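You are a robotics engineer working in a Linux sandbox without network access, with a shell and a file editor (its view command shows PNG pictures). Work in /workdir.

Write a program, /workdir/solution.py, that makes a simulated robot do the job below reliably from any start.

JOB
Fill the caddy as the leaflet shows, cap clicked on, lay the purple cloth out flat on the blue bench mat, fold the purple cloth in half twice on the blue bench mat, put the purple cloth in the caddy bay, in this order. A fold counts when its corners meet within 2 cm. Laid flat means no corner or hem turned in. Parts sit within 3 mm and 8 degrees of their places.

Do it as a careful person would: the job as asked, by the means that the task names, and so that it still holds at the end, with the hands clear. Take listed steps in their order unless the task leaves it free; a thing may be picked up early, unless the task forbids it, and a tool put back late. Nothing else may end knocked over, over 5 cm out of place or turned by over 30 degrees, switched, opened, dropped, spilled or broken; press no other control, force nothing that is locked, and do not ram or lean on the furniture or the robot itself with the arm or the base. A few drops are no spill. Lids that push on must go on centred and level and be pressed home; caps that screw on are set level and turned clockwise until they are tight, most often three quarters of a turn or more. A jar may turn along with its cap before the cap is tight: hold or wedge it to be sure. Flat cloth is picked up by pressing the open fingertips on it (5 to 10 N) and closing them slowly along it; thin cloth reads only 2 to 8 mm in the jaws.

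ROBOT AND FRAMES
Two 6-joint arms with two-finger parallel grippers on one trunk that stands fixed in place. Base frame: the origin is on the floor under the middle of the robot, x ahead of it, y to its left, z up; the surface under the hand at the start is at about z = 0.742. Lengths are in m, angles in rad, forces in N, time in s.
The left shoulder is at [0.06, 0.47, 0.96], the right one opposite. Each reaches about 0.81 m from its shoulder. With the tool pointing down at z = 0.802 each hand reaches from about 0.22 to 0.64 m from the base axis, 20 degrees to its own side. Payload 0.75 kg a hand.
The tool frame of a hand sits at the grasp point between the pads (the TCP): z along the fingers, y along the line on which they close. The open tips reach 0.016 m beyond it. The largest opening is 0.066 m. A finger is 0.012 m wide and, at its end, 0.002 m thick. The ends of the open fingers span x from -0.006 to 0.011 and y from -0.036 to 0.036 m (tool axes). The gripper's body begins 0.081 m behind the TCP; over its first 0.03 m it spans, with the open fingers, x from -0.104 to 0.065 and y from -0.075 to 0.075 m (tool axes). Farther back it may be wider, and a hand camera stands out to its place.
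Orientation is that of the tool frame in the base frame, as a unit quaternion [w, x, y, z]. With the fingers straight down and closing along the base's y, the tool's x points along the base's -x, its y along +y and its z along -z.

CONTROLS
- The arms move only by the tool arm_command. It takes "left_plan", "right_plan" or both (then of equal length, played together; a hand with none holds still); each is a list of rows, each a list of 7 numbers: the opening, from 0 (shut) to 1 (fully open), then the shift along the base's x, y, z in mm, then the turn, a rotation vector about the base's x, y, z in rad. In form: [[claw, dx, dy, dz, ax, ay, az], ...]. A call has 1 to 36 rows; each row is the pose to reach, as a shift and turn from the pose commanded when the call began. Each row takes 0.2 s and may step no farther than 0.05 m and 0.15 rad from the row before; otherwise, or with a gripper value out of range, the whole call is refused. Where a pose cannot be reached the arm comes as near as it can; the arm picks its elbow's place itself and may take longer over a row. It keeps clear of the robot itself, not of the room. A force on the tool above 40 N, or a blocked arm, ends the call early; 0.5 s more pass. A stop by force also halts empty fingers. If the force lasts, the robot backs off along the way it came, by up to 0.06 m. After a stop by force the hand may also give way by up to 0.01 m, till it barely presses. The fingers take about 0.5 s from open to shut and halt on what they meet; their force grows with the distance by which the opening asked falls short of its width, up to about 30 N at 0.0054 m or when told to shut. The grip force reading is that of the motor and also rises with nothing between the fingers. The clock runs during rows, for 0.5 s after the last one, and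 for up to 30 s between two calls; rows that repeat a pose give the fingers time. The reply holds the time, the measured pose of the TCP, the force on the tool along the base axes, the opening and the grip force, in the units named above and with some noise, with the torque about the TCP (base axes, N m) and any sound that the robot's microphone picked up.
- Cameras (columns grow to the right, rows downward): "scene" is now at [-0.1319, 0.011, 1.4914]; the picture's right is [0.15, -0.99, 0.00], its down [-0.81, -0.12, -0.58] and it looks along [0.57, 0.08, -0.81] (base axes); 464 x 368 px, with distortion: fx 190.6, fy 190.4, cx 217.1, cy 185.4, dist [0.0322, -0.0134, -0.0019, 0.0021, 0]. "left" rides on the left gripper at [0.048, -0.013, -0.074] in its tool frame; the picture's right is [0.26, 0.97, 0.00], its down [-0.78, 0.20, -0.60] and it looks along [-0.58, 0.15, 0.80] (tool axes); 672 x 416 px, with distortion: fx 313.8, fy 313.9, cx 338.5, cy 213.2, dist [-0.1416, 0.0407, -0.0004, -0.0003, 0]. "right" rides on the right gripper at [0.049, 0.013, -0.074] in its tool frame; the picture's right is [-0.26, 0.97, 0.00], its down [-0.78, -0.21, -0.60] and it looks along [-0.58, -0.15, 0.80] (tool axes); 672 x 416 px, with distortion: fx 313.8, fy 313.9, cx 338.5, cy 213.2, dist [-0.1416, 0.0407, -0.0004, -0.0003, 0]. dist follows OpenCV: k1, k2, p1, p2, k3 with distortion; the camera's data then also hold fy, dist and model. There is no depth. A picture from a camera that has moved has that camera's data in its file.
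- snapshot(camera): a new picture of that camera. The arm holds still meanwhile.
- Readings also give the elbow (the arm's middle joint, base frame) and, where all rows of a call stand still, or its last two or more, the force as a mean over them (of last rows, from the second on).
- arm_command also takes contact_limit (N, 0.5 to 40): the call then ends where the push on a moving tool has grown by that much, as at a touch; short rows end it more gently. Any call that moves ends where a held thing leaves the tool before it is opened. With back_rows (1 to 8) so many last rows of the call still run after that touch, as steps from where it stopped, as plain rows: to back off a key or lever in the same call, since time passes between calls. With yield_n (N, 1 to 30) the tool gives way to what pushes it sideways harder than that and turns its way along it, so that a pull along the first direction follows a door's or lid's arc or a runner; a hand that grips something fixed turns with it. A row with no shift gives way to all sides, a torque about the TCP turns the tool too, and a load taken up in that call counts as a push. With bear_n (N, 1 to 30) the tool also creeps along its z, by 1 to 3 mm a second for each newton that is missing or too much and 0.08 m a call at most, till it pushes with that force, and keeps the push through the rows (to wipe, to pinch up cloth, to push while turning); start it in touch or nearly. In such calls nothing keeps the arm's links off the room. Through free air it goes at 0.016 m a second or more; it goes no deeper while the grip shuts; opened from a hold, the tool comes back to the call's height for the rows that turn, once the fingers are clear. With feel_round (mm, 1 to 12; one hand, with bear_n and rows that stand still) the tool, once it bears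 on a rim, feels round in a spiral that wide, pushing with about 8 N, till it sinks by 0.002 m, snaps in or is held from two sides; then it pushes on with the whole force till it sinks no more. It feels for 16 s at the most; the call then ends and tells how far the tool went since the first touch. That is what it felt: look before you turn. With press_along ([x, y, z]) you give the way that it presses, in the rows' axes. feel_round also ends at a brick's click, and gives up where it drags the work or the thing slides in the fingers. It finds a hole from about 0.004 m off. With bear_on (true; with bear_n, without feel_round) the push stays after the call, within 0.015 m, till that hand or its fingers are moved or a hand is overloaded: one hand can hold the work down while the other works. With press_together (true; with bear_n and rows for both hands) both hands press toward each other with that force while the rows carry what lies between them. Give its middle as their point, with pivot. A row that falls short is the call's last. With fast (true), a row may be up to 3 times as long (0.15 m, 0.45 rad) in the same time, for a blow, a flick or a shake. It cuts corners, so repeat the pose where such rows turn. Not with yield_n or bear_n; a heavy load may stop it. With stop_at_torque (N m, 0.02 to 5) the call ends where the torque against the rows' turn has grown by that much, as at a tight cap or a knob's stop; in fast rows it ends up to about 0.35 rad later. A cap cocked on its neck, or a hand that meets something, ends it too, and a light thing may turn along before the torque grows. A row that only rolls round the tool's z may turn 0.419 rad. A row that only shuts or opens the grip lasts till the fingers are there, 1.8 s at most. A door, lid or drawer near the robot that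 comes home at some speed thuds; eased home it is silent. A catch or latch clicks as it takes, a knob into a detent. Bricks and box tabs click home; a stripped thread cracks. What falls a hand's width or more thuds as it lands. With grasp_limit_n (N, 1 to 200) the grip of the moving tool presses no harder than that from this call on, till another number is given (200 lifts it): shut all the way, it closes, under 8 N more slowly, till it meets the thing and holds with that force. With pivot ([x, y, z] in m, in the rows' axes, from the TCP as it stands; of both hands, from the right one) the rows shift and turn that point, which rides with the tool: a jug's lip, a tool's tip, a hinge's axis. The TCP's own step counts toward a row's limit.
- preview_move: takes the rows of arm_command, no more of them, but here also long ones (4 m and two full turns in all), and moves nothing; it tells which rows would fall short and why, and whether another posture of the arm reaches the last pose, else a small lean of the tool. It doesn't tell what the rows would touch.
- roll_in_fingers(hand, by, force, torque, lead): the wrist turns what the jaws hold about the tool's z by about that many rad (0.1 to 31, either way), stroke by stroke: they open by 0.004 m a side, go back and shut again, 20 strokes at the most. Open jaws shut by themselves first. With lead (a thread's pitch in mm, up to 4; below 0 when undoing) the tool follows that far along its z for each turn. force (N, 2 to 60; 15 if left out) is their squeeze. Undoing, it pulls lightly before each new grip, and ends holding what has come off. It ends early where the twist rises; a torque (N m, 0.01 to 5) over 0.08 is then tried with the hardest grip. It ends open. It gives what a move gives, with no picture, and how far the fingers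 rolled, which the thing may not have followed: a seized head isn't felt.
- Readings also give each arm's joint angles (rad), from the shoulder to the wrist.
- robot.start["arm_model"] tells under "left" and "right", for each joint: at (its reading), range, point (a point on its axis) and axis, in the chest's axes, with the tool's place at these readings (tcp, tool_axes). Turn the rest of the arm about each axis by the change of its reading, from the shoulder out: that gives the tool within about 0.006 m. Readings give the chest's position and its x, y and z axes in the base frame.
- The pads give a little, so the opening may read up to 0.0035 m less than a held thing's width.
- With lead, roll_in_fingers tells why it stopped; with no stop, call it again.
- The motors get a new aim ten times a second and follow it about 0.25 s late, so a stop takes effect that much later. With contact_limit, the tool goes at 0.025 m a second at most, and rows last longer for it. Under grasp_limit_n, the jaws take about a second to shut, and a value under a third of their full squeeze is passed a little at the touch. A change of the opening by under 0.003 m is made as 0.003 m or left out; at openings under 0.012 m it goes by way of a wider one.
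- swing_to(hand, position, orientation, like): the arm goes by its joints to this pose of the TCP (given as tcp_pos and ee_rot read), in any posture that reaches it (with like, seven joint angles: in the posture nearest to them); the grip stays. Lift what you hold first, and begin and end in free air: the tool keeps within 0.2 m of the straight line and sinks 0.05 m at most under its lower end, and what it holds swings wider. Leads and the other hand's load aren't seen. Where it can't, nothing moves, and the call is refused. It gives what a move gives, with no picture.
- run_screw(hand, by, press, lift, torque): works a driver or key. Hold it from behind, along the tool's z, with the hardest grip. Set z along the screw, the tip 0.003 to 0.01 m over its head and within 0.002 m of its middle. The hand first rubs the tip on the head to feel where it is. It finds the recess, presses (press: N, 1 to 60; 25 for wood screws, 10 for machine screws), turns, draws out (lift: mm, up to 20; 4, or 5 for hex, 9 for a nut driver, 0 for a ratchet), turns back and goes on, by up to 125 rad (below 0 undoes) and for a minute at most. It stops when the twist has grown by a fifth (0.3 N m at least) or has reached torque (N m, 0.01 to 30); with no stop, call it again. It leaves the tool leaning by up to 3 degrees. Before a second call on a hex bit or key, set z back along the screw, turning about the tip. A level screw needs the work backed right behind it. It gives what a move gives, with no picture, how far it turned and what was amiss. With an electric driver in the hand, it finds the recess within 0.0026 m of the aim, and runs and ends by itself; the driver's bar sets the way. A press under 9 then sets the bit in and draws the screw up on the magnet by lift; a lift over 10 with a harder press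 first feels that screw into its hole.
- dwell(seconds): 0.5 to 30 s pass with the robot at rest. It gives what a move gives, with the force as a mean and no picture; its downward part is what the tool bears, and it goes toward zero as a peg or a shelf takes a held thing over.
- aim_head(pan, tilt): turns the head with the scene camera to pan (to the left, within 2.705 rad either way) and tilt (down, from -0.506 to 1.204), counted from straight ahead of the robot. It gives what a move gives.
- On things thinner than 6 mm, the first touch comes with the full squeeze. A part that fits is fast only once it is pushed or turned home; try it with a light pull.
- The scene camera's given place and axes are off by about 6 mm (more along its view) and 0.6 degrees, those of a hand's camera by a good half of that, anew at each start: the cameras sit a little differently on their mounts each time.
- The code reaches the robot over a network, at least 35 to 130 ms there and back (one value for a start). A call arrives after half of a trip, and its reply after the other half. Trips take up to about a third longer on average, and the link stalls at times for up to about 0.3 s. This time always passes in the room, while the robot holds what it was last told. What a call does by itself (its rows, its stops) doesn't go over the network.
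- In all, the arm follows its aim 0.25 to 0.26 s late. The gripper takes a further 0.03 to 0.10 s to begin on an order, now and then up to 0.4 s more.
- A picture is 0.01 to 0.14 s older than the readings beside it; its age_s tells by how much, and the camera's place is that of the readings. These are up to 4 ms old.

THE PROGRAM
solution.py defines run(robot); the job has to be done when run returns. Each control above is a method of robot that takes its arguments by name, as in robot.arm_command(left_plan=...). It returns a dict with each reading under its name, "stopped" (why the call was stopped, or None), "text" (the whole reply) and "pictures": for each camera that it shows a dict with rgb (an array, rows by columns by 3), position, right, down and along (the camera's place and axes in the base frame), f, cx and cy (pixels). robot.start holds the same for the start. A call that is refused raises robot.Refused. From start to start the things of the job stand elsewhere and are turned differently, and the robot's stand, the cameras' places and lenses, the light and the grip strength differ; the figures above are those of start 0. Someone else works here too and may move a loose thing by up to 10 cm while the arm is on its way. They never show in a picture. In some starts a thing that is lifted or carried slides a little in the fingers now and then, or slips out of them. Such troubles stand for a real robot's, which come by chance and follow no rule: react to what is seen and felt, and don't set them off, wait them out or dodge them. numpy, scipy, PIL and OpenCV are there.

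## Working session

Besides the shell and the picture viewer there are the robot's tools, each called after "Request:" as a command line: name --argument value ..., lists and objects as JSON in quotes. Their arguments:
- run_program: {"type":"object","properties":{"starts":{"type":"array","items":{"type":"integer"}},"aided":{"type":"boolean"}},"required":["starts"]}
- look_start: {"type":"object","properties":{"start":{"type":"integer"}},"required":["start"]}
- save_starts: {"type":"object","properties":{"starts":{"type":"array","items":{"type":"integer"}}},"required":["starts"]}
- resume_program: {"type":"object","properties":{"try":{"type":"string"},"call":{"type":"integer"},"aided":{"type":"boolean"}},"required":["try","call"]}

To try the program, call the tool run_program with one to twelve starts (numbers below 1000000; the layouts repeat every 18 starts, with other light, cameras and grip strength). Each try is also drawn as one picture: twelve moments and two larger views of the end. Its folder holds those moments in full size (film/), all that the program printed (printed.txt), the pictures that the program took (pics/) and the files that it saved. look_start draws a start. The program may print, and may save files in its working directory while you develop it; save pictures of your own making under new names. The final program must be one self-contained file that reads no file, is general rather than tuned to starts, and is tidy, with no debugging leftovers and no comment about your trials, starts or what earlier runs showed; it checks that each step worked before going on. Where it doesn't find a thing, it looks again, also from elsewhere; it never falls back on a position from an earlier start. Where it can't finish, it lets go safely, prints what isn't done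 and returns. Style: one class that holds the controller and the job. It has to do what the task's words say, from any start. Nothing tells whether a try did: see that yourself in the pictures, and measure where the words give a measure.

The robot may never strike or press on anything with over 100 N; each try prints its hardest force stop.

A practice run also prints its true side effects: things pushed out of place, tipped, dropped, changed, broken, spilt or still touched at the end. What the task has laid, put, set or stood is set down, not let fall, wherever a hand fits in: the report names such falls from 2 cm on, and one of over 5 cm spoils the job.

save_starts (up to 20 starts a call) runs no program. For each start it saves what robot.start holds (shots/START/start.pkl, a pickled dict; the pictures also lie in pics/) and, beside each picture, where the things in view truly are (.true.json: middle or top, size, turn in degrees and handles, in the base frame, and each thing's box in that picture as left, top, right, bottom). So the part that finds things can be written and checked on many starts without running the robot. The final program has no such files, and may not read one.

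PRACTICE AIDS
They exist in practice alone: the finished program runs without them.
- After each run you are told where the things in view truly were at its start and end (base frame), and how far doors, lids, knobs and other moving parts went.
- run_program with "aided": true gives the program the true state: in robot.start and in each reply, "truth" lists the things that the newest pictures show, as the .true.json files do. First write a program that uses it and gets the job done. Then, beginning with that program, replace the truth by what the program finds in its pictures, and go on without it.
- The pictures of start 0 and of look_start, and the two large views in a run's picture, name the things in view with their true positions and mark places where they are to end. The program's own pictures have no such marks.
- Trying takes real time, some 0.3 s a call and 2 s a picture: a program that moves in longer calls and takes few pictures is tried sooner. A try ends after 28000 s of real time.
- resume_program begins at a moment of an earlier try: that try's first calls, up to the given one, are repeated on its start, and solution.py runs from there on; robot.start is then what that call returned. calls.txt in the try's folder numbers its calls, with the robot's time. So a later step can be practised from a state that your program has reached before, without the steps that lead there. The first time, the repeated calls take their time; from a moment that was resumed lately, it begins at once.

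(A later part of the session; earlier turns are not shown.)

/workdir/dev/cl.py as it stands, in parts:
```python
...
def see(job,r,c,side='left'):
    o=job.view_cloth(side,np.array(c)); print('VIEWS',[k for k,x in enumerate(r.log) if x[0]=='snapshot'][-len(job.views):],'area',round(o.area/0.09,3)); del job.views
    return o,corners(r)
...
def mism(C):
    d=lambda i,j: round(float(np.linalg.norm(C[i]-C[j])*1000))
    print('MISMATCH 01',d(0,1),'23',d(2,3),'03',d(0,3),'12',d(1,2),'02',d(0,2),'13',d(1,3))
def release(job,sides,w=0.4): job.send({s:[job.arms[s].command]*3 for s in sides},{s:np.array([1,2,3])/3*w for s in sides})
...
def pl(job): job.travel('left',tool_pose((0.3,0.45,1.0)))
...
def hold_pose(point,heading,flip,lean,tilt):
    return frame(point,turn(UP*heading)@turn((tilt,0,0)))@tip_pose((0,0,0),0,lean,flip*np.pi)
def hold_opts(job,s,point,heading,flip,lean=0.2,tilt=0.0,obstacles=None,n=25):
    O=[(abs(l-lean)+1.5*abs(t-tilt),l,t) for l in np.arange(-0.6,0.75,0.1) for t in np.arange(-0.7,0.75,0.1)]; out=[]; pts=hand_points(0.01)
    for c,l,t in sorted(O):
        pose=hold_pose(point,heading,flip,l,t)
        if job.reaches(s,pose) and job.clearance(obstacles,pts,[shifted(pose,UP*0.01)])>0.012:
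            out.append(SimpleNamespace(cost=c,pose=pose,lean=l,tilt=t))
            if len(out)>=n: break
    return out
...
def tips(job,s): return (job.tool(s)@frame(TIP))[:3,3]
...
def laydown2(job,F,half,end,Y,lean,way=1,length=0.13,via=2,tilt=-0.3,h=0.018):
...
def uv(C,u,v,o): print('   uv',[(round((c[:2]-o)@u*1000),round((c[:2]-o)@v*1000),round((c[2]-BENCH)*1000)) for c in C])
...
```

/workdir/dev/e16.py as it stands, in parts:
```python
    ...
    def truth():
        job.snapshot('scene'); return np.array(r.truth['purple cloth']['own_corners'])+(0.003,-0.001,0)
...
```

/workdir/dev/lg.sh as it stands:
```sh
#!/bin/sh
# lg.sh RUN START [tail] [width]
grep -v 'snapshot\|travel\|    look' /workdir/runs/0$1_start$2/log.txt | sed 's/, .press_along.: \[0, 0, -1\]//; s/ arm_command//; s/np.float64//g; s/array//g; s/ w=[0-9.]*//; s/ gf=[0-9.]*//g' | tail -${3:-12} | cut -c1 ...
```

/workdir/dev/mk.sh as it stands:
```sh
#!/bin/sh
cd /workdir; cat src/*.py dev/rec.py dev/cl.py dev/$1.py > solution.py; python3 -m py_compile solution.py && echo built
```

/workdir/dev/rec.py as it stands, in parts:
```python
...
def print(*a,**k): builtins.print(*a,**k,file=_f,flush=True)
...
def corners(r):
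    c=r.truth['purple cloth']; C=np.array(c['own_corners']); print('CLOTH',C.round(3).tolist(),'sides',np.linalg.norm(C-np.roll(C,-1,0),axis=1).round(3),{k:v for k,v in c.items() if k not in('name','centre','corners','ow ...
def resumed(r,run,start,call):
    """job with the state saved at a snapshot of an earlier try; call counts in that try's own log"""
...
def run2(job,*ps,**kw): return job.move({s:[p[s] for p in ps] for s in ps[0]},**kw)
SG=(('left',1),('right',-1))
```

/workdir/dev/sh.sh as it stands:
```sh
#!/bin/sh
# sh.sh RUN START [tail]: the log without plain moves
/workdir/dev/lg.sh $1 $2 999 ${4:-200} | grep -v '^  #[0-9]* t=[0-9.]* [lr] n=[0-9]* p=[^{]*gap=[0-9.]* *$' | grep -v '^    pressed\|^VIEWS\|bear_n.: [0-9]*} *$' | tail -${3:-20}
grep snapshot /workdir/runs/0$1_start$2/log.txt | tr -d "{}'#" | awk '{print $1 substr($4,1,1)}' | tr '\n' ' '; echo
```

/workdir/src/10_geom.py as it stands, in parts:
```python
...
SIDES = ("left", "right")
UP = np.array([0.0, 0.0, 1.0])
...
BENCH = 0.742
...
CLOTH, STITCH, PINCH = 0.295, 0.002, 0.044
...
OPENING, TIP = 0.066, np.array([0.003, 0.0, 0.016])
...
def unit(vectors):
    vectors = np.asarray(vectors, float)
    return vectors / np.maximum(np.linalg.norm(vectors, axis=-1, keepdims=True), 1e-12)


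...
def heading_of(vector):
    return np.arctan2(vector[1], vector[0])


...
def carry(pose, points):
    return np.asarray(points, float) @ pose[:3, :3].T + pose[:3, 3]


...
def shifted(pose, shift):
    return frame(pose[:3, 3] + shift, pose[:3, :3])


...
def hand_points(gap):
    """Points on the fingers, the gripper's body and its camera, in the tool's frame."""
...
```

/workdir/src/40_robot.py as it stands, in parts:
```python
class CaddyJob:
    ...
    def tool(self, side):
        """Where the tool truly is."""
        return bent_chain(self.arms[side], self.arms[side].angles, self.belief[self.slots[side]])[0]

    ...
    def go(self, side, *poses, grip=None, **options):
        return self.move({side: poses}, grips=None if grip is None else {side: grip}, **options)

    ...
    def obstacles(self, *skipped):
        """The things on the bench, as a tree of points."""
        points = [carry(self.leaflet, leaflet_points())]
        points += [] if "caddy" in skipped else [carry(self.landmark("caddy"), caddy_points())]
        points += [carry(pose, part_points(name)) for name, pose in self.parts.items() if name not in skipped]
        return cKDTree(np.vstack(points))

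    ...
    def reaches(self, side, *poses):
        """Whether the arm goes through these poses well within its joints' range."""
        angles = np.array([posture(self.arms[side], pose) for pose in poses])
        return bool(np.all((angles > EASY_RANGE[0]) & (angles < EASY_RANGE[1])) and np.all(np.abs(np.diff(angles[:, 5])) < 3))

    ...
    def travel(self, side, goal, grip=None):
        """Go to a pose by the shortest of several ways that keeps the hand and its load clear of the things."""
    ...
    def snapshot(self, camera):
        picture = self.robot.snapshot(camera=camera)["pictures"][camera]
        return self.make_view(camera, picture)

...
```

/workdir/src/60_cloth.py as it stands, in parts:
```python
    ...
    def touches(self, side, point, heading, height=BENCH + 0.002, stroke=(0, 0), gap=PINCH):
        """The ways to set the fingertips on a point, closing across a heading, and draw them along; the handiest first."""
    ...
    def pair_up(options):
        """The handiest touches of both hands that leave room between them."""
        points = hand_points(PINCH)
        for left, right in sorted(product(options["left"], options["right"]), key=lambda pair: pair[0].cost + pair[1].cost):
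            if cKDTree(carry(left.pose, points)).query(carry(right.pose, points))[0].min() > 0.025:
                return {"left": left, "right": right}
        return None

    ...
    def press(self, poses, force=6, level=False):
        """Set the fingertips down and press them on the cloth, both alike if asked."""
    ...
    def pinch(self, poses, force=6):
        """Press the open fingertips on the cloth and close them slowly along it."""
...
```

```bash
cd /workdir; dev/sh.sh 52 1 25 | cut -c1-100; python3 dev/view.py 52:1 5-11,17-30 3 1400
cat >> dev/cl.py <<'EOF'
def closeness(job,poses,gap=PINCH):
    P=hand_points(gap); return cKDTree(carry(poses['left'],P)).query(carry(poses['right'],P))[0].min()
def peel(job,r,Nt,Nb,M,end):
    v=unit(M-(Nt+Nb)/2); u=np.array([-v[1],v[0]]); V=np.r_[v,0]; job.u,job.v,job.N=u,v,Nb; hv=heading_of(v); ob=job.obstacles()
    R=[t for t in job.touches('right',Nt+v*0.018,hv+np.pi) if t.flip==1][0]
    L=[t for t in job.touches('left',Nb+v*0.012,hv) if t.flip==0]; L=max(L,key=lambda t:t.lean); print(R.lean,L.lean)
    job.travel('right',shifted(R.pose,UP*0.05),grip=PINCH/OPENING); job.pinch({'right':R.pose}); uv([tips(job,'right')],u,v,Nb)
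    def held(dv,z): 
        O=hold_opts(job,'right',np.r_[Nt+v*dv,BENCH+z],hv+np.pi,1,0.75,0.0,ob,5); print('  held',dv,z,round(O[0].lean,1),round(O[0].tilt,1)); return O[0].pose
    back=held(0.06,0.045); print('close',closeness(job,{'left':L.pose,'right':back}),closeness(job,{'left':shifted(L.pose,UP*0.04-V*0.02),'right':back}))
    job.go('right',back,step=0.015)
    job.travel('left',shifted(L.pose,UP*0.04-V*0.02),grip=PINCH/OPENING); job.snapshot('left'); uv(corners(r),u,v,Nb)
    job.go('left',shifted(L.pose,UP*0.012),step=0.015); job.press({'left':L.pose},6,level=True); job.snapshot('left'); uv([tips(job,'left')],u,v,Nb)
    job.pinch({'left':L.pose}); job.snapshot('left'); uv([tips(job,'left')],u,v,Nb); uv(corners(r),u,v,Nb)
    fw=held(0.040,0.025); print('close',closeness(job,{'left':job.tool('left'),'right':fw},0.01))
    job.go('right',fw,step=0.01); job.snapshot('right'); release(job,['right'],0.3); job.go('right',shifted(job.tool('right'),UP*0.05+V*0.03),step=0.015); job.snapshot('right'); uv(corners(r),u,v,Nb)
    R=job.pair_up({'left':[SimpleNamespace(cost=0,pose=job.tool('left'))],'right':[t for t in job.touches('right',M-v*0.012,hv+np.pi) if t.flip==1]})['right']
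    job.go('right',shifted(R.pose,UP*0.05),grip=PINCH/OPENING); job.snapshot('right'); job.pinch({'right':R.pose}); uv([tips(job,'left'),tips(job,'right')],u,v,Nb); job.snapshot('right')
    laydown2(job,{'left':0,'right':1},0.062,end,hv,0.5,way=-1); job.snapshot('right'); uv(corners(r),u,v,Nb); pl(job)
    o,C=see(job,r,np.array(end)+0.07*u,'right'); mism(C)
EOF
cat > dev/e29.py <<'EOF'
def main(r):
    job=resumed(r,40,1,10); Q=np.array([[0.356,0.165],[0.2445,-0.1146],[0.3756,-0.1682],[0.4915,0.1012]]); u=unit(Q[0]-Q[1]); N=(Q[0]+Q[1])/2
    peel(job,r,N+0.003*u,N-0.003*u,np.array([0.4193,-0.0272])+0.014*np.array([0.917,-0.398]),(0.35,-0.10))
EOF
dev/mk.sh e29
```

```text
SCOOP right [ 0.3603 -0.0881  0.744 ] 2.73 1 -0.1
   hem [ 0.3438 -0.1227  0.745 ] gap 0.0659
   outer -7.7 inner 58.3 z 1.6 tilt 0.061 gap 0.066
   outer 32.5 inner 61.0 z 1.3 tilt 0.065 gap 0.0285
   outer 55.6 inner 62.7 z 2.0 tilt 0.062 gap 0.0071
CLOTH [[0.328, 0.043, 0.745], [0.344, 0.026, 0.743], [0.358, 0.054, 0.743], [0.328, 0.047, 0.743]] s
MISMATCH 01 23 23 31 03 4 12 31 02 32 13 26
CLOTH [[0.228, -0.173, 0.745], [0.25, -0.155, 0.743], [0.253, -0.129, 0.743], [0.23, -0.16, 0.743]] 
MISMATCH 01 28 23 39 03 13 12 26 02 51 13 21
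CLOTH [[0.223, -0.276, 0.75], [0.24, -0.256, 0.747], [0.245, -0.239, 0.768], [0.225, -0.262, 0.747]]
MISMATCH 01 26 23 37 03 14 12 27 02 47 13 16
CLOTH [[0.223, -0.275, 0.75], [0.24, -0.256, 0.747], [0.245, -0.239, 0.768], [0.225, -0.262, 0.747]]
MISMATCH 01 26 23 37 03 13 12 27 02 46 13 16
2r 5r 7r 9r 11r 12s 14s 16s 17r 21r 
built
```

View /workdir/pics/a.png

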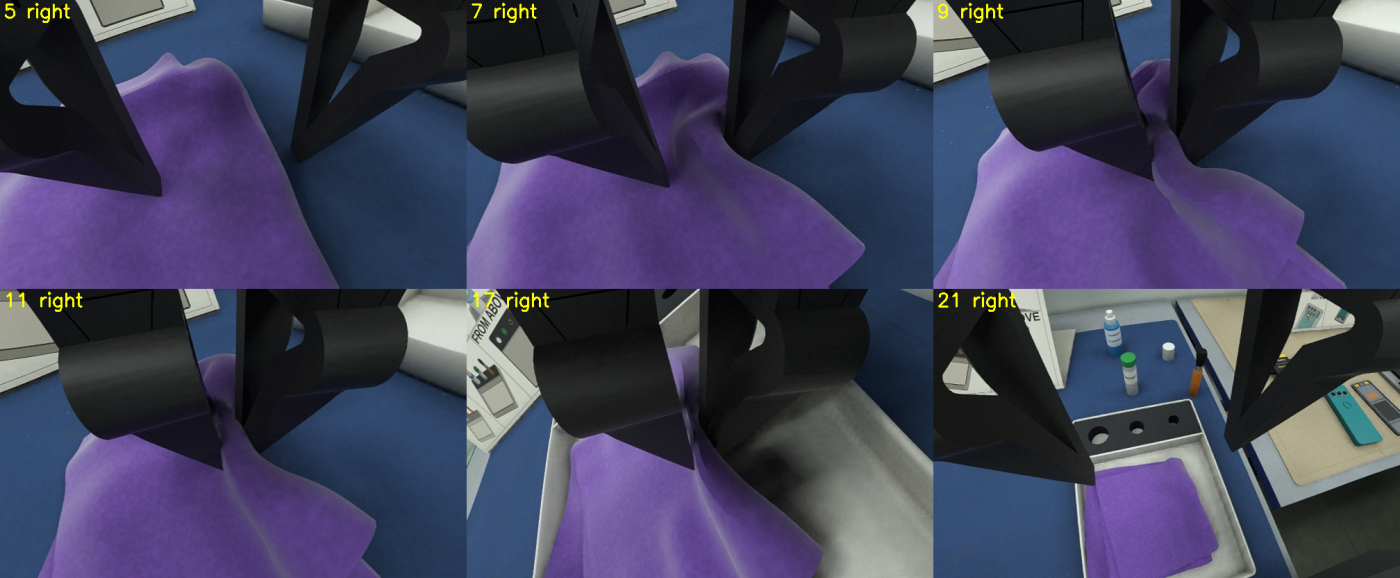

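Request:
resume_program --try "040_start1" --call 107 --aided true

```text
start 1: the program ran to its end; ended at 304 s after 46 calls; force stops 0; side effects: none; picture: runs/053_start1/film.png
truly, at the start (base frame, m): screen cleaner bottle middle [0.648, -0.327, 0.791], turned -80.0 degrees; swab tube middle [0.531, -0.343, 0.784], turned -100.0 degrees; dust brush middle [0.499, -0.453, 0.793], turned -108.0 degrees; spray cap middle [0.611, -0.434, 0.756], turned 99.0 degrees; purple cloth middle [0.441, 0.315, 0.755], its own corners [[0.45, 0.382, 0.748], [0.411, 0.316, 0.741], [0.44, 0.197, 0.741], [0.53, 0.372, 0.741]], 24% lying open; blue bench mat top [0.455, -0.15, 0.742], turned -90.0 degrees; caddy bay top [0.301, -0.335, 0.746], turned -90.0 degrees; cleaning caddy middle [0.335, -0.335, 0.757], turned -90.0 degrees; slim battery middle [0.53, -0.665, 0.756], turned -90.0 degrees
truly, at the end (base frame, m): swab tube middle [0.531, -0.343, 0.784], turned -100.0 degrees; dust brush middle [0.499, -0.453, 0.793], turned -108.0 degrees; spray cap middle [0.611, -0.434, 0.756], turned 99.0 degrees; purple cloth middle [0.371, -0.06, 0.753], its own corners [[0.324, 0.006, 0.75], [0.333, -0.016, 0.743], [0.323, 0.035, 0.743], [0.335, 0.051, 0.755]], 29% lying open; blue bench mat top [0.455, -0.15, 0.742], turned -90.0 degrees; caddy bay top [0.301, -0.335, 0.746], turned -90.0 degrees; red scrap tray middle [0.38, 0.57, 0.754], turned -90.0 degrees; leaflet middle [0.69, -0.021, 0.875], turned -98.0 degrees; cleaning caddy middle [0.335, -0.335, 0.757], turned -90.0 degrees; grey bumper middle [0.314, 0.795, 0.771], turned -90.0 degrees; phone bezel middle [0.38, 0.795, 0.77], turned -90.0 degrees; cracked display middle [0.38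, 0.795, 0.768], turned -90.0 degrees; rugged phone body middle [0.38, 0.795, 0.763], turned -90.0 degrees
```

```bash
cd /workdir; dev/sh.sh 53 1 35 | grep -v CLOTH| cut -c1-130; python3 dev/view.py 53:1 1-35,37-42,46 4 1600
```

```text
-0.10000000000000009 0.5999999999999998
    pinched [(([-1.6, -0.1, -0.1,  4.3, -2.4, -6.8]), 0.0022)]
   uv [(6, 17, 21)]
  held 0.06 0.045 0.6 -0.0
close 0.008600250851184517 0.03893800750872617
   uv [(114, -18, 9), (-92, -17, 5), (-148, 0, 1), (147, -5, 1)]
   uv [(-1, 14, 5)]
    pinched [(([  4.5,  -4.4,   2.2,  -9.4, -15.8,   6.3]), 0.0025)]
   uv [(-1, 17, 18)]
   uv [(99, -23, 2), (-77, -20, 5), (-132, -10, 1), (127, -15, 1)]
  held 0.04 0.025 0.6 -0.0
close 0.009494700728190808
   uv [(100, -23, 1), (-76, -21, 5), (-131, -11, 1), (127, -15, 1)]
    pinched [(([ -2.5,   2.7,  -1.3,   6.5, -10.6,   6.8]), 0.0024)]
   uv [(-1, 16, 20), (4, 129, 14)]
MISMATCH 01 56 23 54 03 39 12 45 02 70 13 67
MISMATCH 01 25 23 22 03 46 12 52 02 30 13 67
   uv [(-5, 29, 8), (-22, 46, 1), (21, 17, 1), (41, 21, 13)]
MISMATCH 01 25 23 23 03 47 12 52 02 30 13 68
10l 14l 20l 22r 25r 27r 32r 34s 35l 36r 38s 41r 44r 46r 
```

View /workdir/pics/a.png

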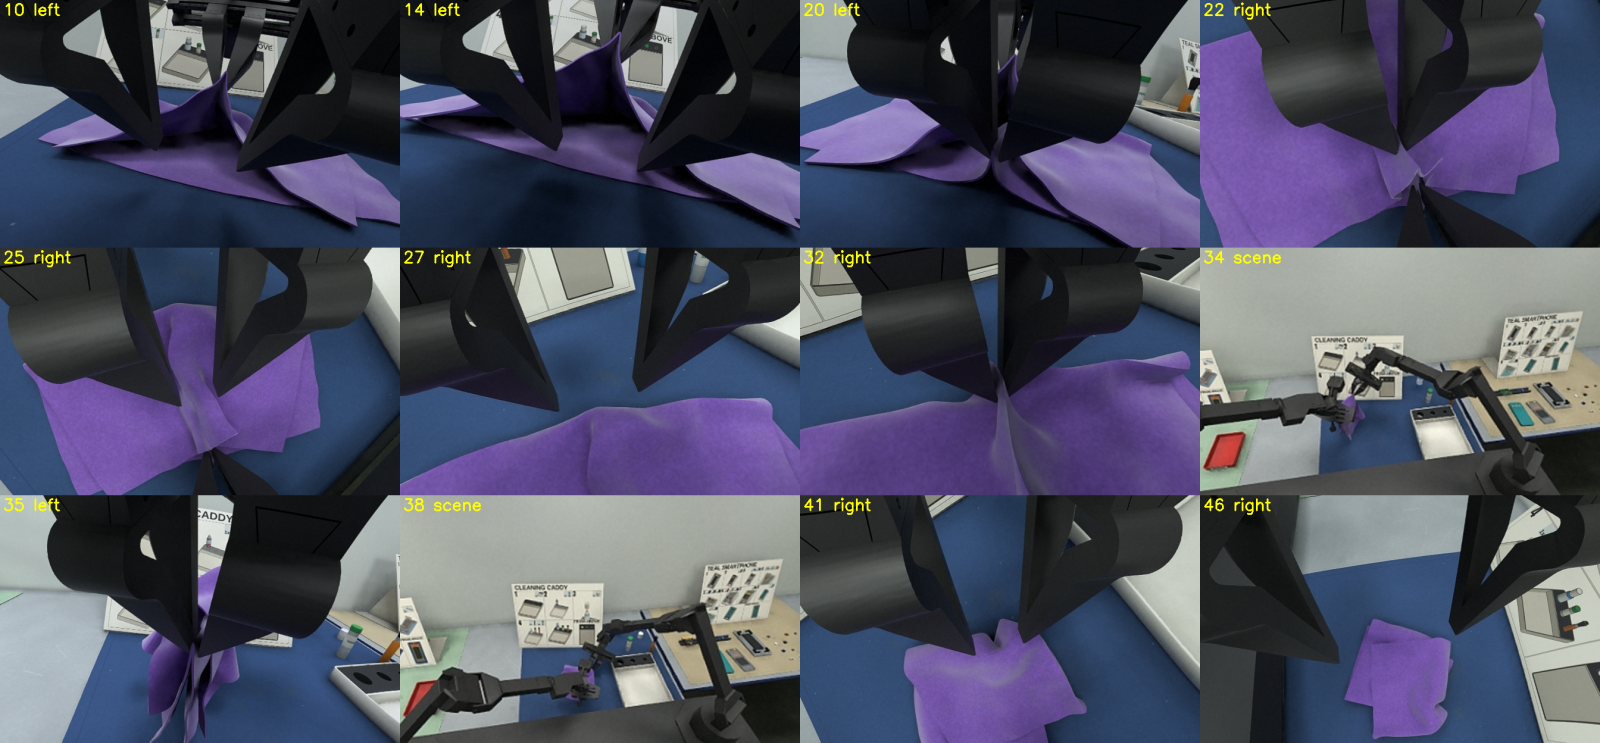

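```bash
cd /workdir; cat > dev/e30.py <<'EOF'
def main(r):
    job=resumed(r,38,1,21); F={'left':0,'right':0}; x,y=0.35,-0.02
    def KK(half,z,yaw,lean,tilt,dy=0.0,dx=0.0,bias=0.0):
        P={s:hold_pose(np.array([x+dx,y+dy+sg*half,BENCH+z]),-sg*(np.pi/2-yaw),0,lean,-sg*tilt+bias) for s,sg in SG}
        print('   ',[job.reaches(s,P[s]) for s in SIDES],round(closeness(job,P,0.005),3)); return P
    def rep(tag):
        job.snapshot('scene'); C=np.array(r.truth['purple cloth']['own_corners']); print(tag); uv(C,np.array([0,1]),np.array([1,0]),np.array([x,y])); mism(C)
    run2(job,KK(0.13,0.17,0,0.3,0),KK(0.10,0.2,0.6,0.3,0.25),KK(0.06,0.23,1.2,0.0,0.55),step=0.015); rep('half')
    run2(job,KK(0.012,0.25,1.57,-0.3,0.75),step=0.015); rep('together')
    for s in SIDES: job.snapshot(s)
    run2(job,KK(0.012,0.22,1.57,-0.3,0.75,0.08),KK(0.012,0.17,1.57,-0.3,0.75,0.06),KK(0.012,0.10,1.57,-0.3,0.75,-0.02),step=0.015); rep('going')
    run2(job,KK(0.012,0.035,1.57,-0.3,0.75,-0.11),step=0.015); rep('down')
    release(job,SIDES,0.25); run2(job,KK(0.05,0.09,1.57,-0.3,0.75,-0.11),KK(0.12,0.16,1.57,-0.1,0.5,-0.11)); pl(job)
    o,C=see(job,r,(x,y),'right'); mism(C)
EOF
dev/mk.sh e30
```

```text
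built
```

Request:
resume_program --try "038_start1" --call 97 --aided true

```text
start 1: the program ran to its end; ended at 226 s after 17 calls; force stops 0; side effects: none; picture: runs/054_start1/film.png
truly, at the start (base frame, m): screen cleaner bottle middle [0.648, -0.327, 0.791], turned -80.0 degrees; swab tube middle [0.531, -0.343, 0.784], turned -100.0 degrees; dust brush middle [0.499, -0.453, 0.793], turned -108.0 degrees; spray cap middle [0.611, -0.434, 0.756], turned 99.0 degrees; purple cloth middle [0.441, 0.315, 0.755], its own corners [[0.45, 0.382, 0.748], [0.411, 0.316, 0.741], [0.44, 0.197, 0.741], [0.53, 0.372, 0.741]], 24% lying open; blue bench mat top [0.455, -0.15, 0.742], turned -90.0 degrees; caddy bay top [0.301, -0.335, 0.746], turned -90.0 degrees; cleaning caddy middle [0.335, -0.335, 0.757], turned -90.0 degrees; slim battery middle [0.53, -0.665, 0.756], turned -90.0 degrees
truly, at the end (base frame, m): swab tube middle [0.531, -0.343, 0.784], turned -100.0 degrees; dust brush middle [0.499, -0.453, 0.793], turned -108.0 degrees; purple cloth middle [0.348, -0.067, 0.759], its own corners [[0.292, -0.022, 0.743], [0.35, -0.107, 0.743], [0.346, -0.098, 0.743], [0.284, -0.01, 0.744]], 18% lying open; blue bench mat top [0.455, -0.15, 0.742], turned -90.0 degrees; caddy bay top [0.301, -0.335, 0.746], turned -90.0 degrees; red scrap tray middle [0.38, 0.57, 0.754], turned -90.0 degrees; cleaning caddy middle [0.335, -0.335, 0.757], turned -90.0 degrees; leaflet middle [0.69, -0.021, 0.875], turned -98.0 degrees; grey bumper middle [0.314, 0.795, 0.771], turned -90.0 degrees; phone bezel middle [0.38, 0.795, 0.77], turned -90.0 degrees; cracked display middle [0.38, 0.795, 0.768], turned -90.0 degrees; rugged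 phone body middle [0.38, 0.795, 0.763], turned -90.0 degrees; orange bumper middle [0.446, 0.795, 0.771], turned -90.0 degrees
```

```bash
cd /workdir; dev/sh.sh 54 1 35 | grep -v CLOTH| cut -c1-130; python3 dev/view.py 54:1 1-46 4 1600
```

```text
    [True, True] 0.113
    [True, True] 0.028
    [True, True] 0.013
half
   uv [(56, -62, 103), (-34, -48, 109), (-78, -56, 109), (62, -46, 97)]
MISMATCH 01 91 23 141 03 18 12 45 02 134 13 97
    [True, True] 0.002
together
   uv [(14, -81, 144), (17, -55, 141), (3, -62, 132), (23, -63, 129)]
MISMATCH 01 26 23 20 03 25 12 18 02 25 13 16
    [True, True] 0.002
    [True, True] 0.002
    [True, True] 0.002
going
   uv [(6, -56, 1), (-60, -37, 9), (-77, -2, 2), (34, -51, 1)]
MISMATCH 01 69 23 121 03 28 12 40 02 99 13 95
    [True, True] 0.002
down
   uv [(-4, -55, 1), (-87, 0, 1), (-78, -4, 1), (7, -59, 8)]
MISMATCH 01 100 23 101 03 14 12 10 02 90 13 111
    [True, True] 0.069
    [True, True] 0.185
MISMATCH 01 103 23 108 03 14 12 10 02 93 13 117
2s 4s 5l 6r 8s 10s 15r 17r 
```

View /workdir/pics/a.png

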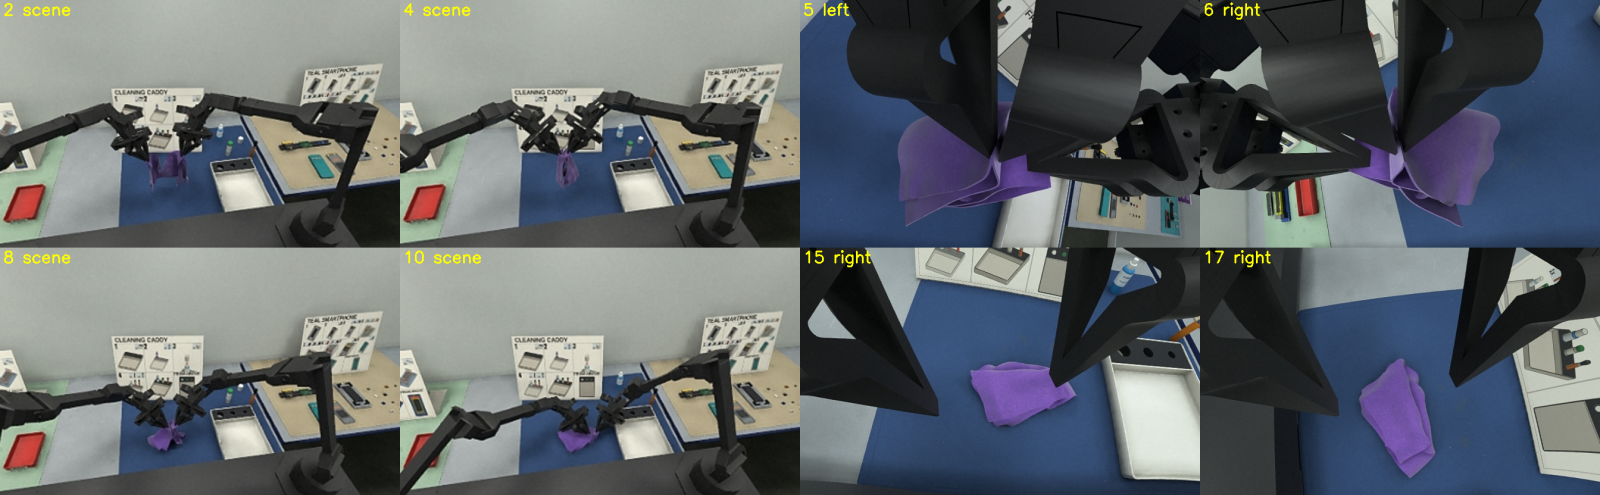

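```bash
cd /workdir; ls; wc -l src/*.py dev/*.py | tail -60; cat dev/mk.sh; cat src/10_geom.py
```

```text
__pycache__
dev
log.txt
pics
runs
shots
solution.py
src
start0
    18 dev/c3.py
    27 dev/c4.py
    21 dev/cal1.py
    20 dev/cal2.py
    72 dev/cal3.py
    76 dev/cal4.py
    26 dev/cal5.py
    14 dev/cal6.py
   242 dev/cl.py
    22 dev/col1.py
    31 dev/e1.py
    11 dev/e10.py
    16 dev/e11.py
     6 dev/e12.py
     7 dev/e13.py
     5 dev/e14.py
     5 dev/e15.py
    19 dev/e16.py
    11 dev/e17.py
    12 dev/e18.py
     4 dev/e19.py
    24 dev/e2.py
     4 dev/e20.py
     9 dev/e21.py
    11 dev/e22.py
     7 dev/e23.py
     3 dev/e24.py
     9 dev/e25.py
     5 dev/e26.py
     4 dev/e27.py
    13 dev/e28.py
     3 dev/e29.py
    23 dev/e3.py
    14 dev/e30.py
    48 dev/e4.py
     6 dev/e5.py
    10 dev/e6.py
    32 dev/e7.py
    21 dev/e8.py
    41 dev/e9.py
    20 dev/fr1.py
    27 dev/id1.py
    10 dev/id2.py
    29 dev/kin.py
    10 dev/lay.py
    22 dev/off.py
    68 dev/rec.py
    10 dev/t1.py
    19 dev/t2.py
    13 dev/t3.py
    22 dev/t4.py
    28 dev/t5.py
    17 dev/t6.py
    18 dev/t7.py
    10 dev/t8.py
     7 dev/v2.py
    13 dev/v3.py
    35 dev/view.py
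    11 dev/z.py
  2726 total
#!/bin/sh
cd /workdir; cat src/*.py dev/rec.py dev/cl.py dev/$1.py > solution.py; python3 -m py_compile solution.py && echo built
"""Fill the cleaning caddy, then spread the purple cloth, fold it twice and stow it."""
from itertools import product
from types import SimpleNamespace

import cv2
import numpy as np
from scipy.ndimage import gaussian_filter1d, maximum_filter1d
from scipy.spatial import cKDTree
from scipy.spatial.transform import Rotation

SIDES = ("left", "right")
UP = np.array([0.0, 0.0, 1.0])

# The bench and its things (m). The caddy's x axis points from its bay to its sockets.
BENCH = 0.742
MAT_HALF = np.array([0.29, 0.34])
CADDY_HALF = np.array([0.135, 0.100])
RIM_HEIGHT, DIVIDER_HEIGHT, FOAM_HEIGHT, FLOOR_HEIGHT = 0.030, 0.029, 0.0278, 0.004
FOAM_NEAR, FOAM_FAR, FOAM_SIDE = 0.0674, 0.1325, 0.0975
SOCKETS = {"bottle": (0.1001, 0.060, 0.0157), "tube": (0.1001, 0.0, 0.0117), "brush": (0.1001, -0.060, 0.0087)}
PROFILES = {  # From the foot up: radius and height in mm, and the colour of the surface that begins there.
    "bottle": [(15, 0, "azure"), (15, 27.6, "light"), (15.4, 27.7, "light"), (15.4, 66, "azure"), (15, 66.1, "azure"),
               (15, 70.2, "azure"), (9.6, 74.4, "light"), (9.6, 86.5, "light"), (6, 86.8, "light"), (6, 98, "light")],
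    "tube": [(11, 0, "light"), (11, 31.5, "light"), (11.4, 31.6, "light"), (11.4, 62.2, "light"), (11, 62.3, "light"),
             (11, 71.9, "green"), (12, 72, "green"), (12, 84, "green")],
    "brush": [(8, 0, "orange"), (8, 60, "orange"), (6.4, 65.8, "light"), (6.1, 76, "dark"), (9, 95.6, "dark"),
              (7, 103, "dark")],
    "cap": [(12.5, 0, "light"), (12.5, 28, "light")],
}
GRIP_HEIGHTS = {"bottle": 0.058, "tube": 0.060, "brush": 0.056, "cap": 0.023}
CAP_SEAT, STAND_OFF = 0.073, 0.075
LEAFLET_HALF, LEAFLET_TOP, LEAFLET_FOOT = 0.21, np.array([0.134, 0.0, 0.265]), 0.193
CLOTH, STITCH, PINCH = 0.295, 0.002, 0.044

# The robot.
JOINTS = [0, 1, 3, 4, 5, 6]
UPPER_ARM, FOREARM, HAND, ELBOW_CRANK = 0.3058, 0.300, 0.1996, 0.1955
EASY_RANGE = np.array([(-2.6, -1.5, 0.65, -2.2, 0.22, -2.85), (2.6, 1.15, 3.0, 2.2, 2.1, 2.85)])
DEAD_BAND = np.array([0.005, 0.013, 0.005, 0.002, 0.002, 0.003])
TRUNK_FRONT, TRUNK_TOP = 0.158, 0.865
OPENING, TIP = 0.066, np.array([0.003, 0.0, 0.016])
FINGER_EDGE = np.array([[13.1, 11.8, -8.0], [8.3, 0.5, 16.8], [-1.6, 0.1, 15.6], [-17.7, 4.4, -30.0]]) / 1000
FINGER_BULK = np.array([[8.3, 2.5, 16.8], [8.3, 0, 16.8], [-1.6, 0, 15.6], [-1.6, 2.5, 15.6], [-25, 6, -50],
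                        [16, 5, -50], [15, 19, -21], [15, 40, -30], [15, 50, -48], [-22, 50, -48]]) / 1000
ARM_ERRORS = np.r_[0.025, 0.02, 0.025, 0.06, 0.04, 0.06, 0.04, 0.05, 0.04, [0.0015] * 3, [0.004] * 3]
POSE_NOISE = np.r_[[0.0012] * 3, [0.004] * 3]


class Trouble(Exception):
    """A step could not be done."""


# ---------------------------------------------------------------- geometry

def unit(vectors):
    vectors = np.asarray(vectors, float)
    return vectors / np.maximum(np.linalg.norm(vectors, axis=-1, keepdims=True), 1e-12)


def cross(first, second):
    """The cross product of level vectors."""
    return first[..., 0] * second[..., 1] - first[..., 1] * second[..., 0]


def heading_of(vector):
    return np.arctan2(vector[1], vector[0])


def bearing(angles):
    """Level unit vectors at these headings."""
    angles = np.asarray(angles, float)
    return np.stack([np.cos(angles), np.sin(angles), 0 * angles], -1)


def turn(vector):
    """The rotation matrix of a rotation vector."""
    return cv2.Rodrigues(np.array(vector, float))[0]


def frame(position=(0, 0, 0), axes=np.eye(3)):
    pose = np.eye(4)
    pose[:3, :3], pose[:3, 3] = axes, position
    return pose


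def flat_frame(place):
    """The frame of a thing that stands on the bench at (x, y, yaw)."""
    return frame((place[0], place[1], BENCH), turn(UP * place[2]))


def carry(pose, points):
    return np.asarray(points, float) @ pose[:3, :3].T + pose[:3, 3]


def nudge(pose, change):
    """Shift a pose, and turn it about its own origin, both along the base's axes."""
    return frame(pose[:3, 3] + change[:3], turn(change[3:]) @ pose[:3, :3])


def shifted(pose, shift):
    return frame(pose[:3, 3] + shift, pose[:3, :3])


def difference(start, end):
    """The change that nudges one pose to another."""
    return np.r_[end[:3, 3] - start[:3, 3], Rotation.from_matrix(end[:3, :3] @ start[:3, :3].T).as_rotvec()]


def tool_pose(position, heading=0.0, lean=0.0, roll=0.0):
    """Fingers down and leaning out towards a heading, then rolled about their own axis."""
    return frame(position, turn(UP * heading) @ turn((0, -lean, 0)) @ turn(UP * roll) @ np.diag([-1.0, 1.0, -1.0]))


def slopes(function, at, step=1e-5):
    """A function's value, and its derivatives along the last axis."""
    value = function(at)
    return value, np.stack([(function(at + step * axis) - value) / step for axis in np.eye(len(at))], -1)


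def chain(arm, angles):
    """The tool's pose and the arm's Jacobian at these joint angles."""
    pose, points, axes = np.eye(4), [], []
    for point, axis, angle in zip(arm.points, arm.axes, angles - arm.home):
        points.append(carry(pose, point))
        axes.append(pose[:3, :3] @ axis)
        swing = turn(axis * angle)
        pose = pose @ frame(point - swing @ point, swing)
    pose = pose @ arm.home_pose
    return pose, np.vstack([np.cross(axes, pose[:3, 3] - np.array(points)).T, np.transpose(axes)])


def bent_chain(arm, angles, errors):
    """The tool's pose with the joints' offsets, their sag under the arm's weight and the hand's own offset."""
    true_angles = angles + errors[:6]
    true_angles[[1, 2, 4]] -= errors[6:9] * chain(arm, angles)[1][2, [1, 2, 4]]
    pose, jacobian = chain(arm, true_angles)
    return pose @ nudge(np.eye(4), errors[9:]), jacobian


def joint_angles(arm, pose, guess, errors=np.zeros(15)):
    """The angles that bring the tool nearest to a pose, and by how much they miss it."""
    angles = np.array(guess, float)
    for _ in range(40):
        reached, jacobian = bent_chain(arm, angles, errors)
        miss = difference(reached, pose)
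        if np.abs(miss).max() < 2e-5:
            break
        step = np.linalg.solve(jacobian.T @ jacobian + 1e-4 * np.eye(6), jacobian.T @ miss)
        angles = np.clip(angles + step * min(1.0, 0.3 / max(np.abs(step).max(), 1e-9)), *arm.limits.T)
    return angles, np.linalg.norm(miss[:3]) + 0.1 * np.linalg.norm(miss[3:])


def posture(arm, pose):
    """The joint angles of a pose, with the elbow up and the wrist bent down."""
    x, y, z = pose[:3, 3] - HAND * pose[:3, 2] - arm.points[1]
    bend = np.arccos(np.clip((x * x + y * y + z * z - UPPER_ARM ** 2 - FOREARM ** 2) / (2 * UPPER_ARM * FOREARM), -1, 1))
    upper = np.arctan2(np.hypot(x, y), z) - np.arctan2(FOREARM * np.sin(bend), UPPER_ARM + FOREARM * np.cos(bend))
    wrist = (turn(UP * np.arctan2(y, x)) @ turn((0, upper + bend, 0))).T @ pose[:3, :3]
    mirror = np.sign(arm.axes[0, 2])
    return np.array([mirror * np.arctan2(y, x), upper - ELBOW_CRANK, bend + ELBOW_CRANK,
                     mirror * np.arctan2(wrist[1, 2], wrist[0, 2]), np.arccos(np.clip(wrist[2, 2], -1, 1)),
                     mirror * np.arctan2(wrist[2, 1], -wrist[2, 0])])


def lattice(corner, *sides, spacing=0.01):
    """Points that fill a line, a parallelogram or a block, from one corner and the sides that meet there."""
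    points = np.array([corner], float)
    for side in np.array(sides, float):
        steps = np.linspace(0, 1, int(np.linalg.norm(side) / spacing) + 2)
        points = (points[:, None] + steps[:, None] * side).reshape(-1, 3)
    return points


def hand_points(gap):
    """Points on the fingers, the gripper's body and its camera, in the tool's frame."""
    pieces = [lattice((-0.104, -0.078, z), (0.169, 0, 0), (0, 0.156, 0), spacing=0.014) for z in (-0.081, -0.11)]
    pieces.append(lattice((0.03, -0.035, -0.08), (0.04, 0, 0), (0, 0.07, 0), (0, 0, 0.015), spacing=0.016))
    for share in np.linspace(0, 1, 11):
        section = lattice((-0.004 - 0.026 * share, gap / 2, 0.016 - 0.097 * share), (0.013 + 0.035 * share, 0, 0),
                          (0, 0.003 + 0.04 * share, 0), spacing=0.014)
        pieces += [section, section * (1, -1, 1)]
    return np.vstack(pieces)


def leaflet_points():
    """Points on the leaflet's easel, in the frame of its lower front edge."""
    corner, across = np.array([0, -LEAFLET_HALF, 0]), np.array([0, 2 * LEAFLET_HALF, 0])
    back = LEAFLET_TOP - (LEAFLET_FOOT, 0, 0)
    ends = [lattice(corner + end + share * LEAFLET_TOP, ((1 - share) * LEAFLET_FOOT, 0, 0))
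            for end in (0, across) for share in np.linspace(0, 1, 27)]
    return np.vstack([lattice(corner, across, LEAFLET_TOP), lattice(corner + (LEAFLET_FOOT, 0, 0), across, back), *ends])


def caddy_points():
    """Points on the caddy's rim and its foam block."""
    rim = [lattice((*start, RIM_HEIGHT), (*(end - start), 0), spacing=0.006)
           for start, end, _ in rectangle_sides(-CADDY_HALF, CADDY_HALF)]
    foam = lattice((FOAM_NEAR - 0.003, -FOAM_SIDE, DIVIDER_HEIGHT), (FOAM_FAR - FOAM_NEAR, 0, 0), (0, 2 * FOAM_SIDE, 0))
    return np.vstack([*rim, foam])


def profile_of(name):
    """A part's radii, heights and colours."""
    radii, heights, colours = zip(*PROFILES[name])
    return np.array(radii) / 1000, np.array(heights) / 1000, colours


def part_points(name):
    """Points on a part's surface."""
    radii, heights, _ = profile_of(name)
    levels = np.r_[heights, np.arange(0, heights[-1], 0.008)]
    rings = np.interp(levels, heights, radii)[:, None, None] * bearing(np.arange(12) * np.pi / 6)
    return (rings + levels[:, None, None] * UP).reshape(-1, 3)


def rectangle_sides(low, high):
    """A rectangle's sides, anticlockwise, with their outward normals."""
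    corners = np.array([high, (low[0], high[1]), low, (high[0], low[1])])
    return zip(corners, np.roll(corners, -1, 0), np.array([(0, 1), (-1, 0), (0, -1), (1, 0)]))


def tip_pose(point, heading=0.0, lean=0.0, roll=0.0):
    """The tool's pose with the fingertips at a point."""
    return tool_pose(point, heading, lean, roll) @ frame(-TIP)


def touch_pose(touch, point=None, heading=None, lean=None):
    """The tool's pose for a touch, or for the same hold at another point, heading or lean."""
    point, heading, lean = (touch.point if point is None else point, touch.heading if heading is None else heading,
                            touch.lean if lean is None else lean)
    return tip_pose(point, heading, lean, touch.flip * np.pi)
```

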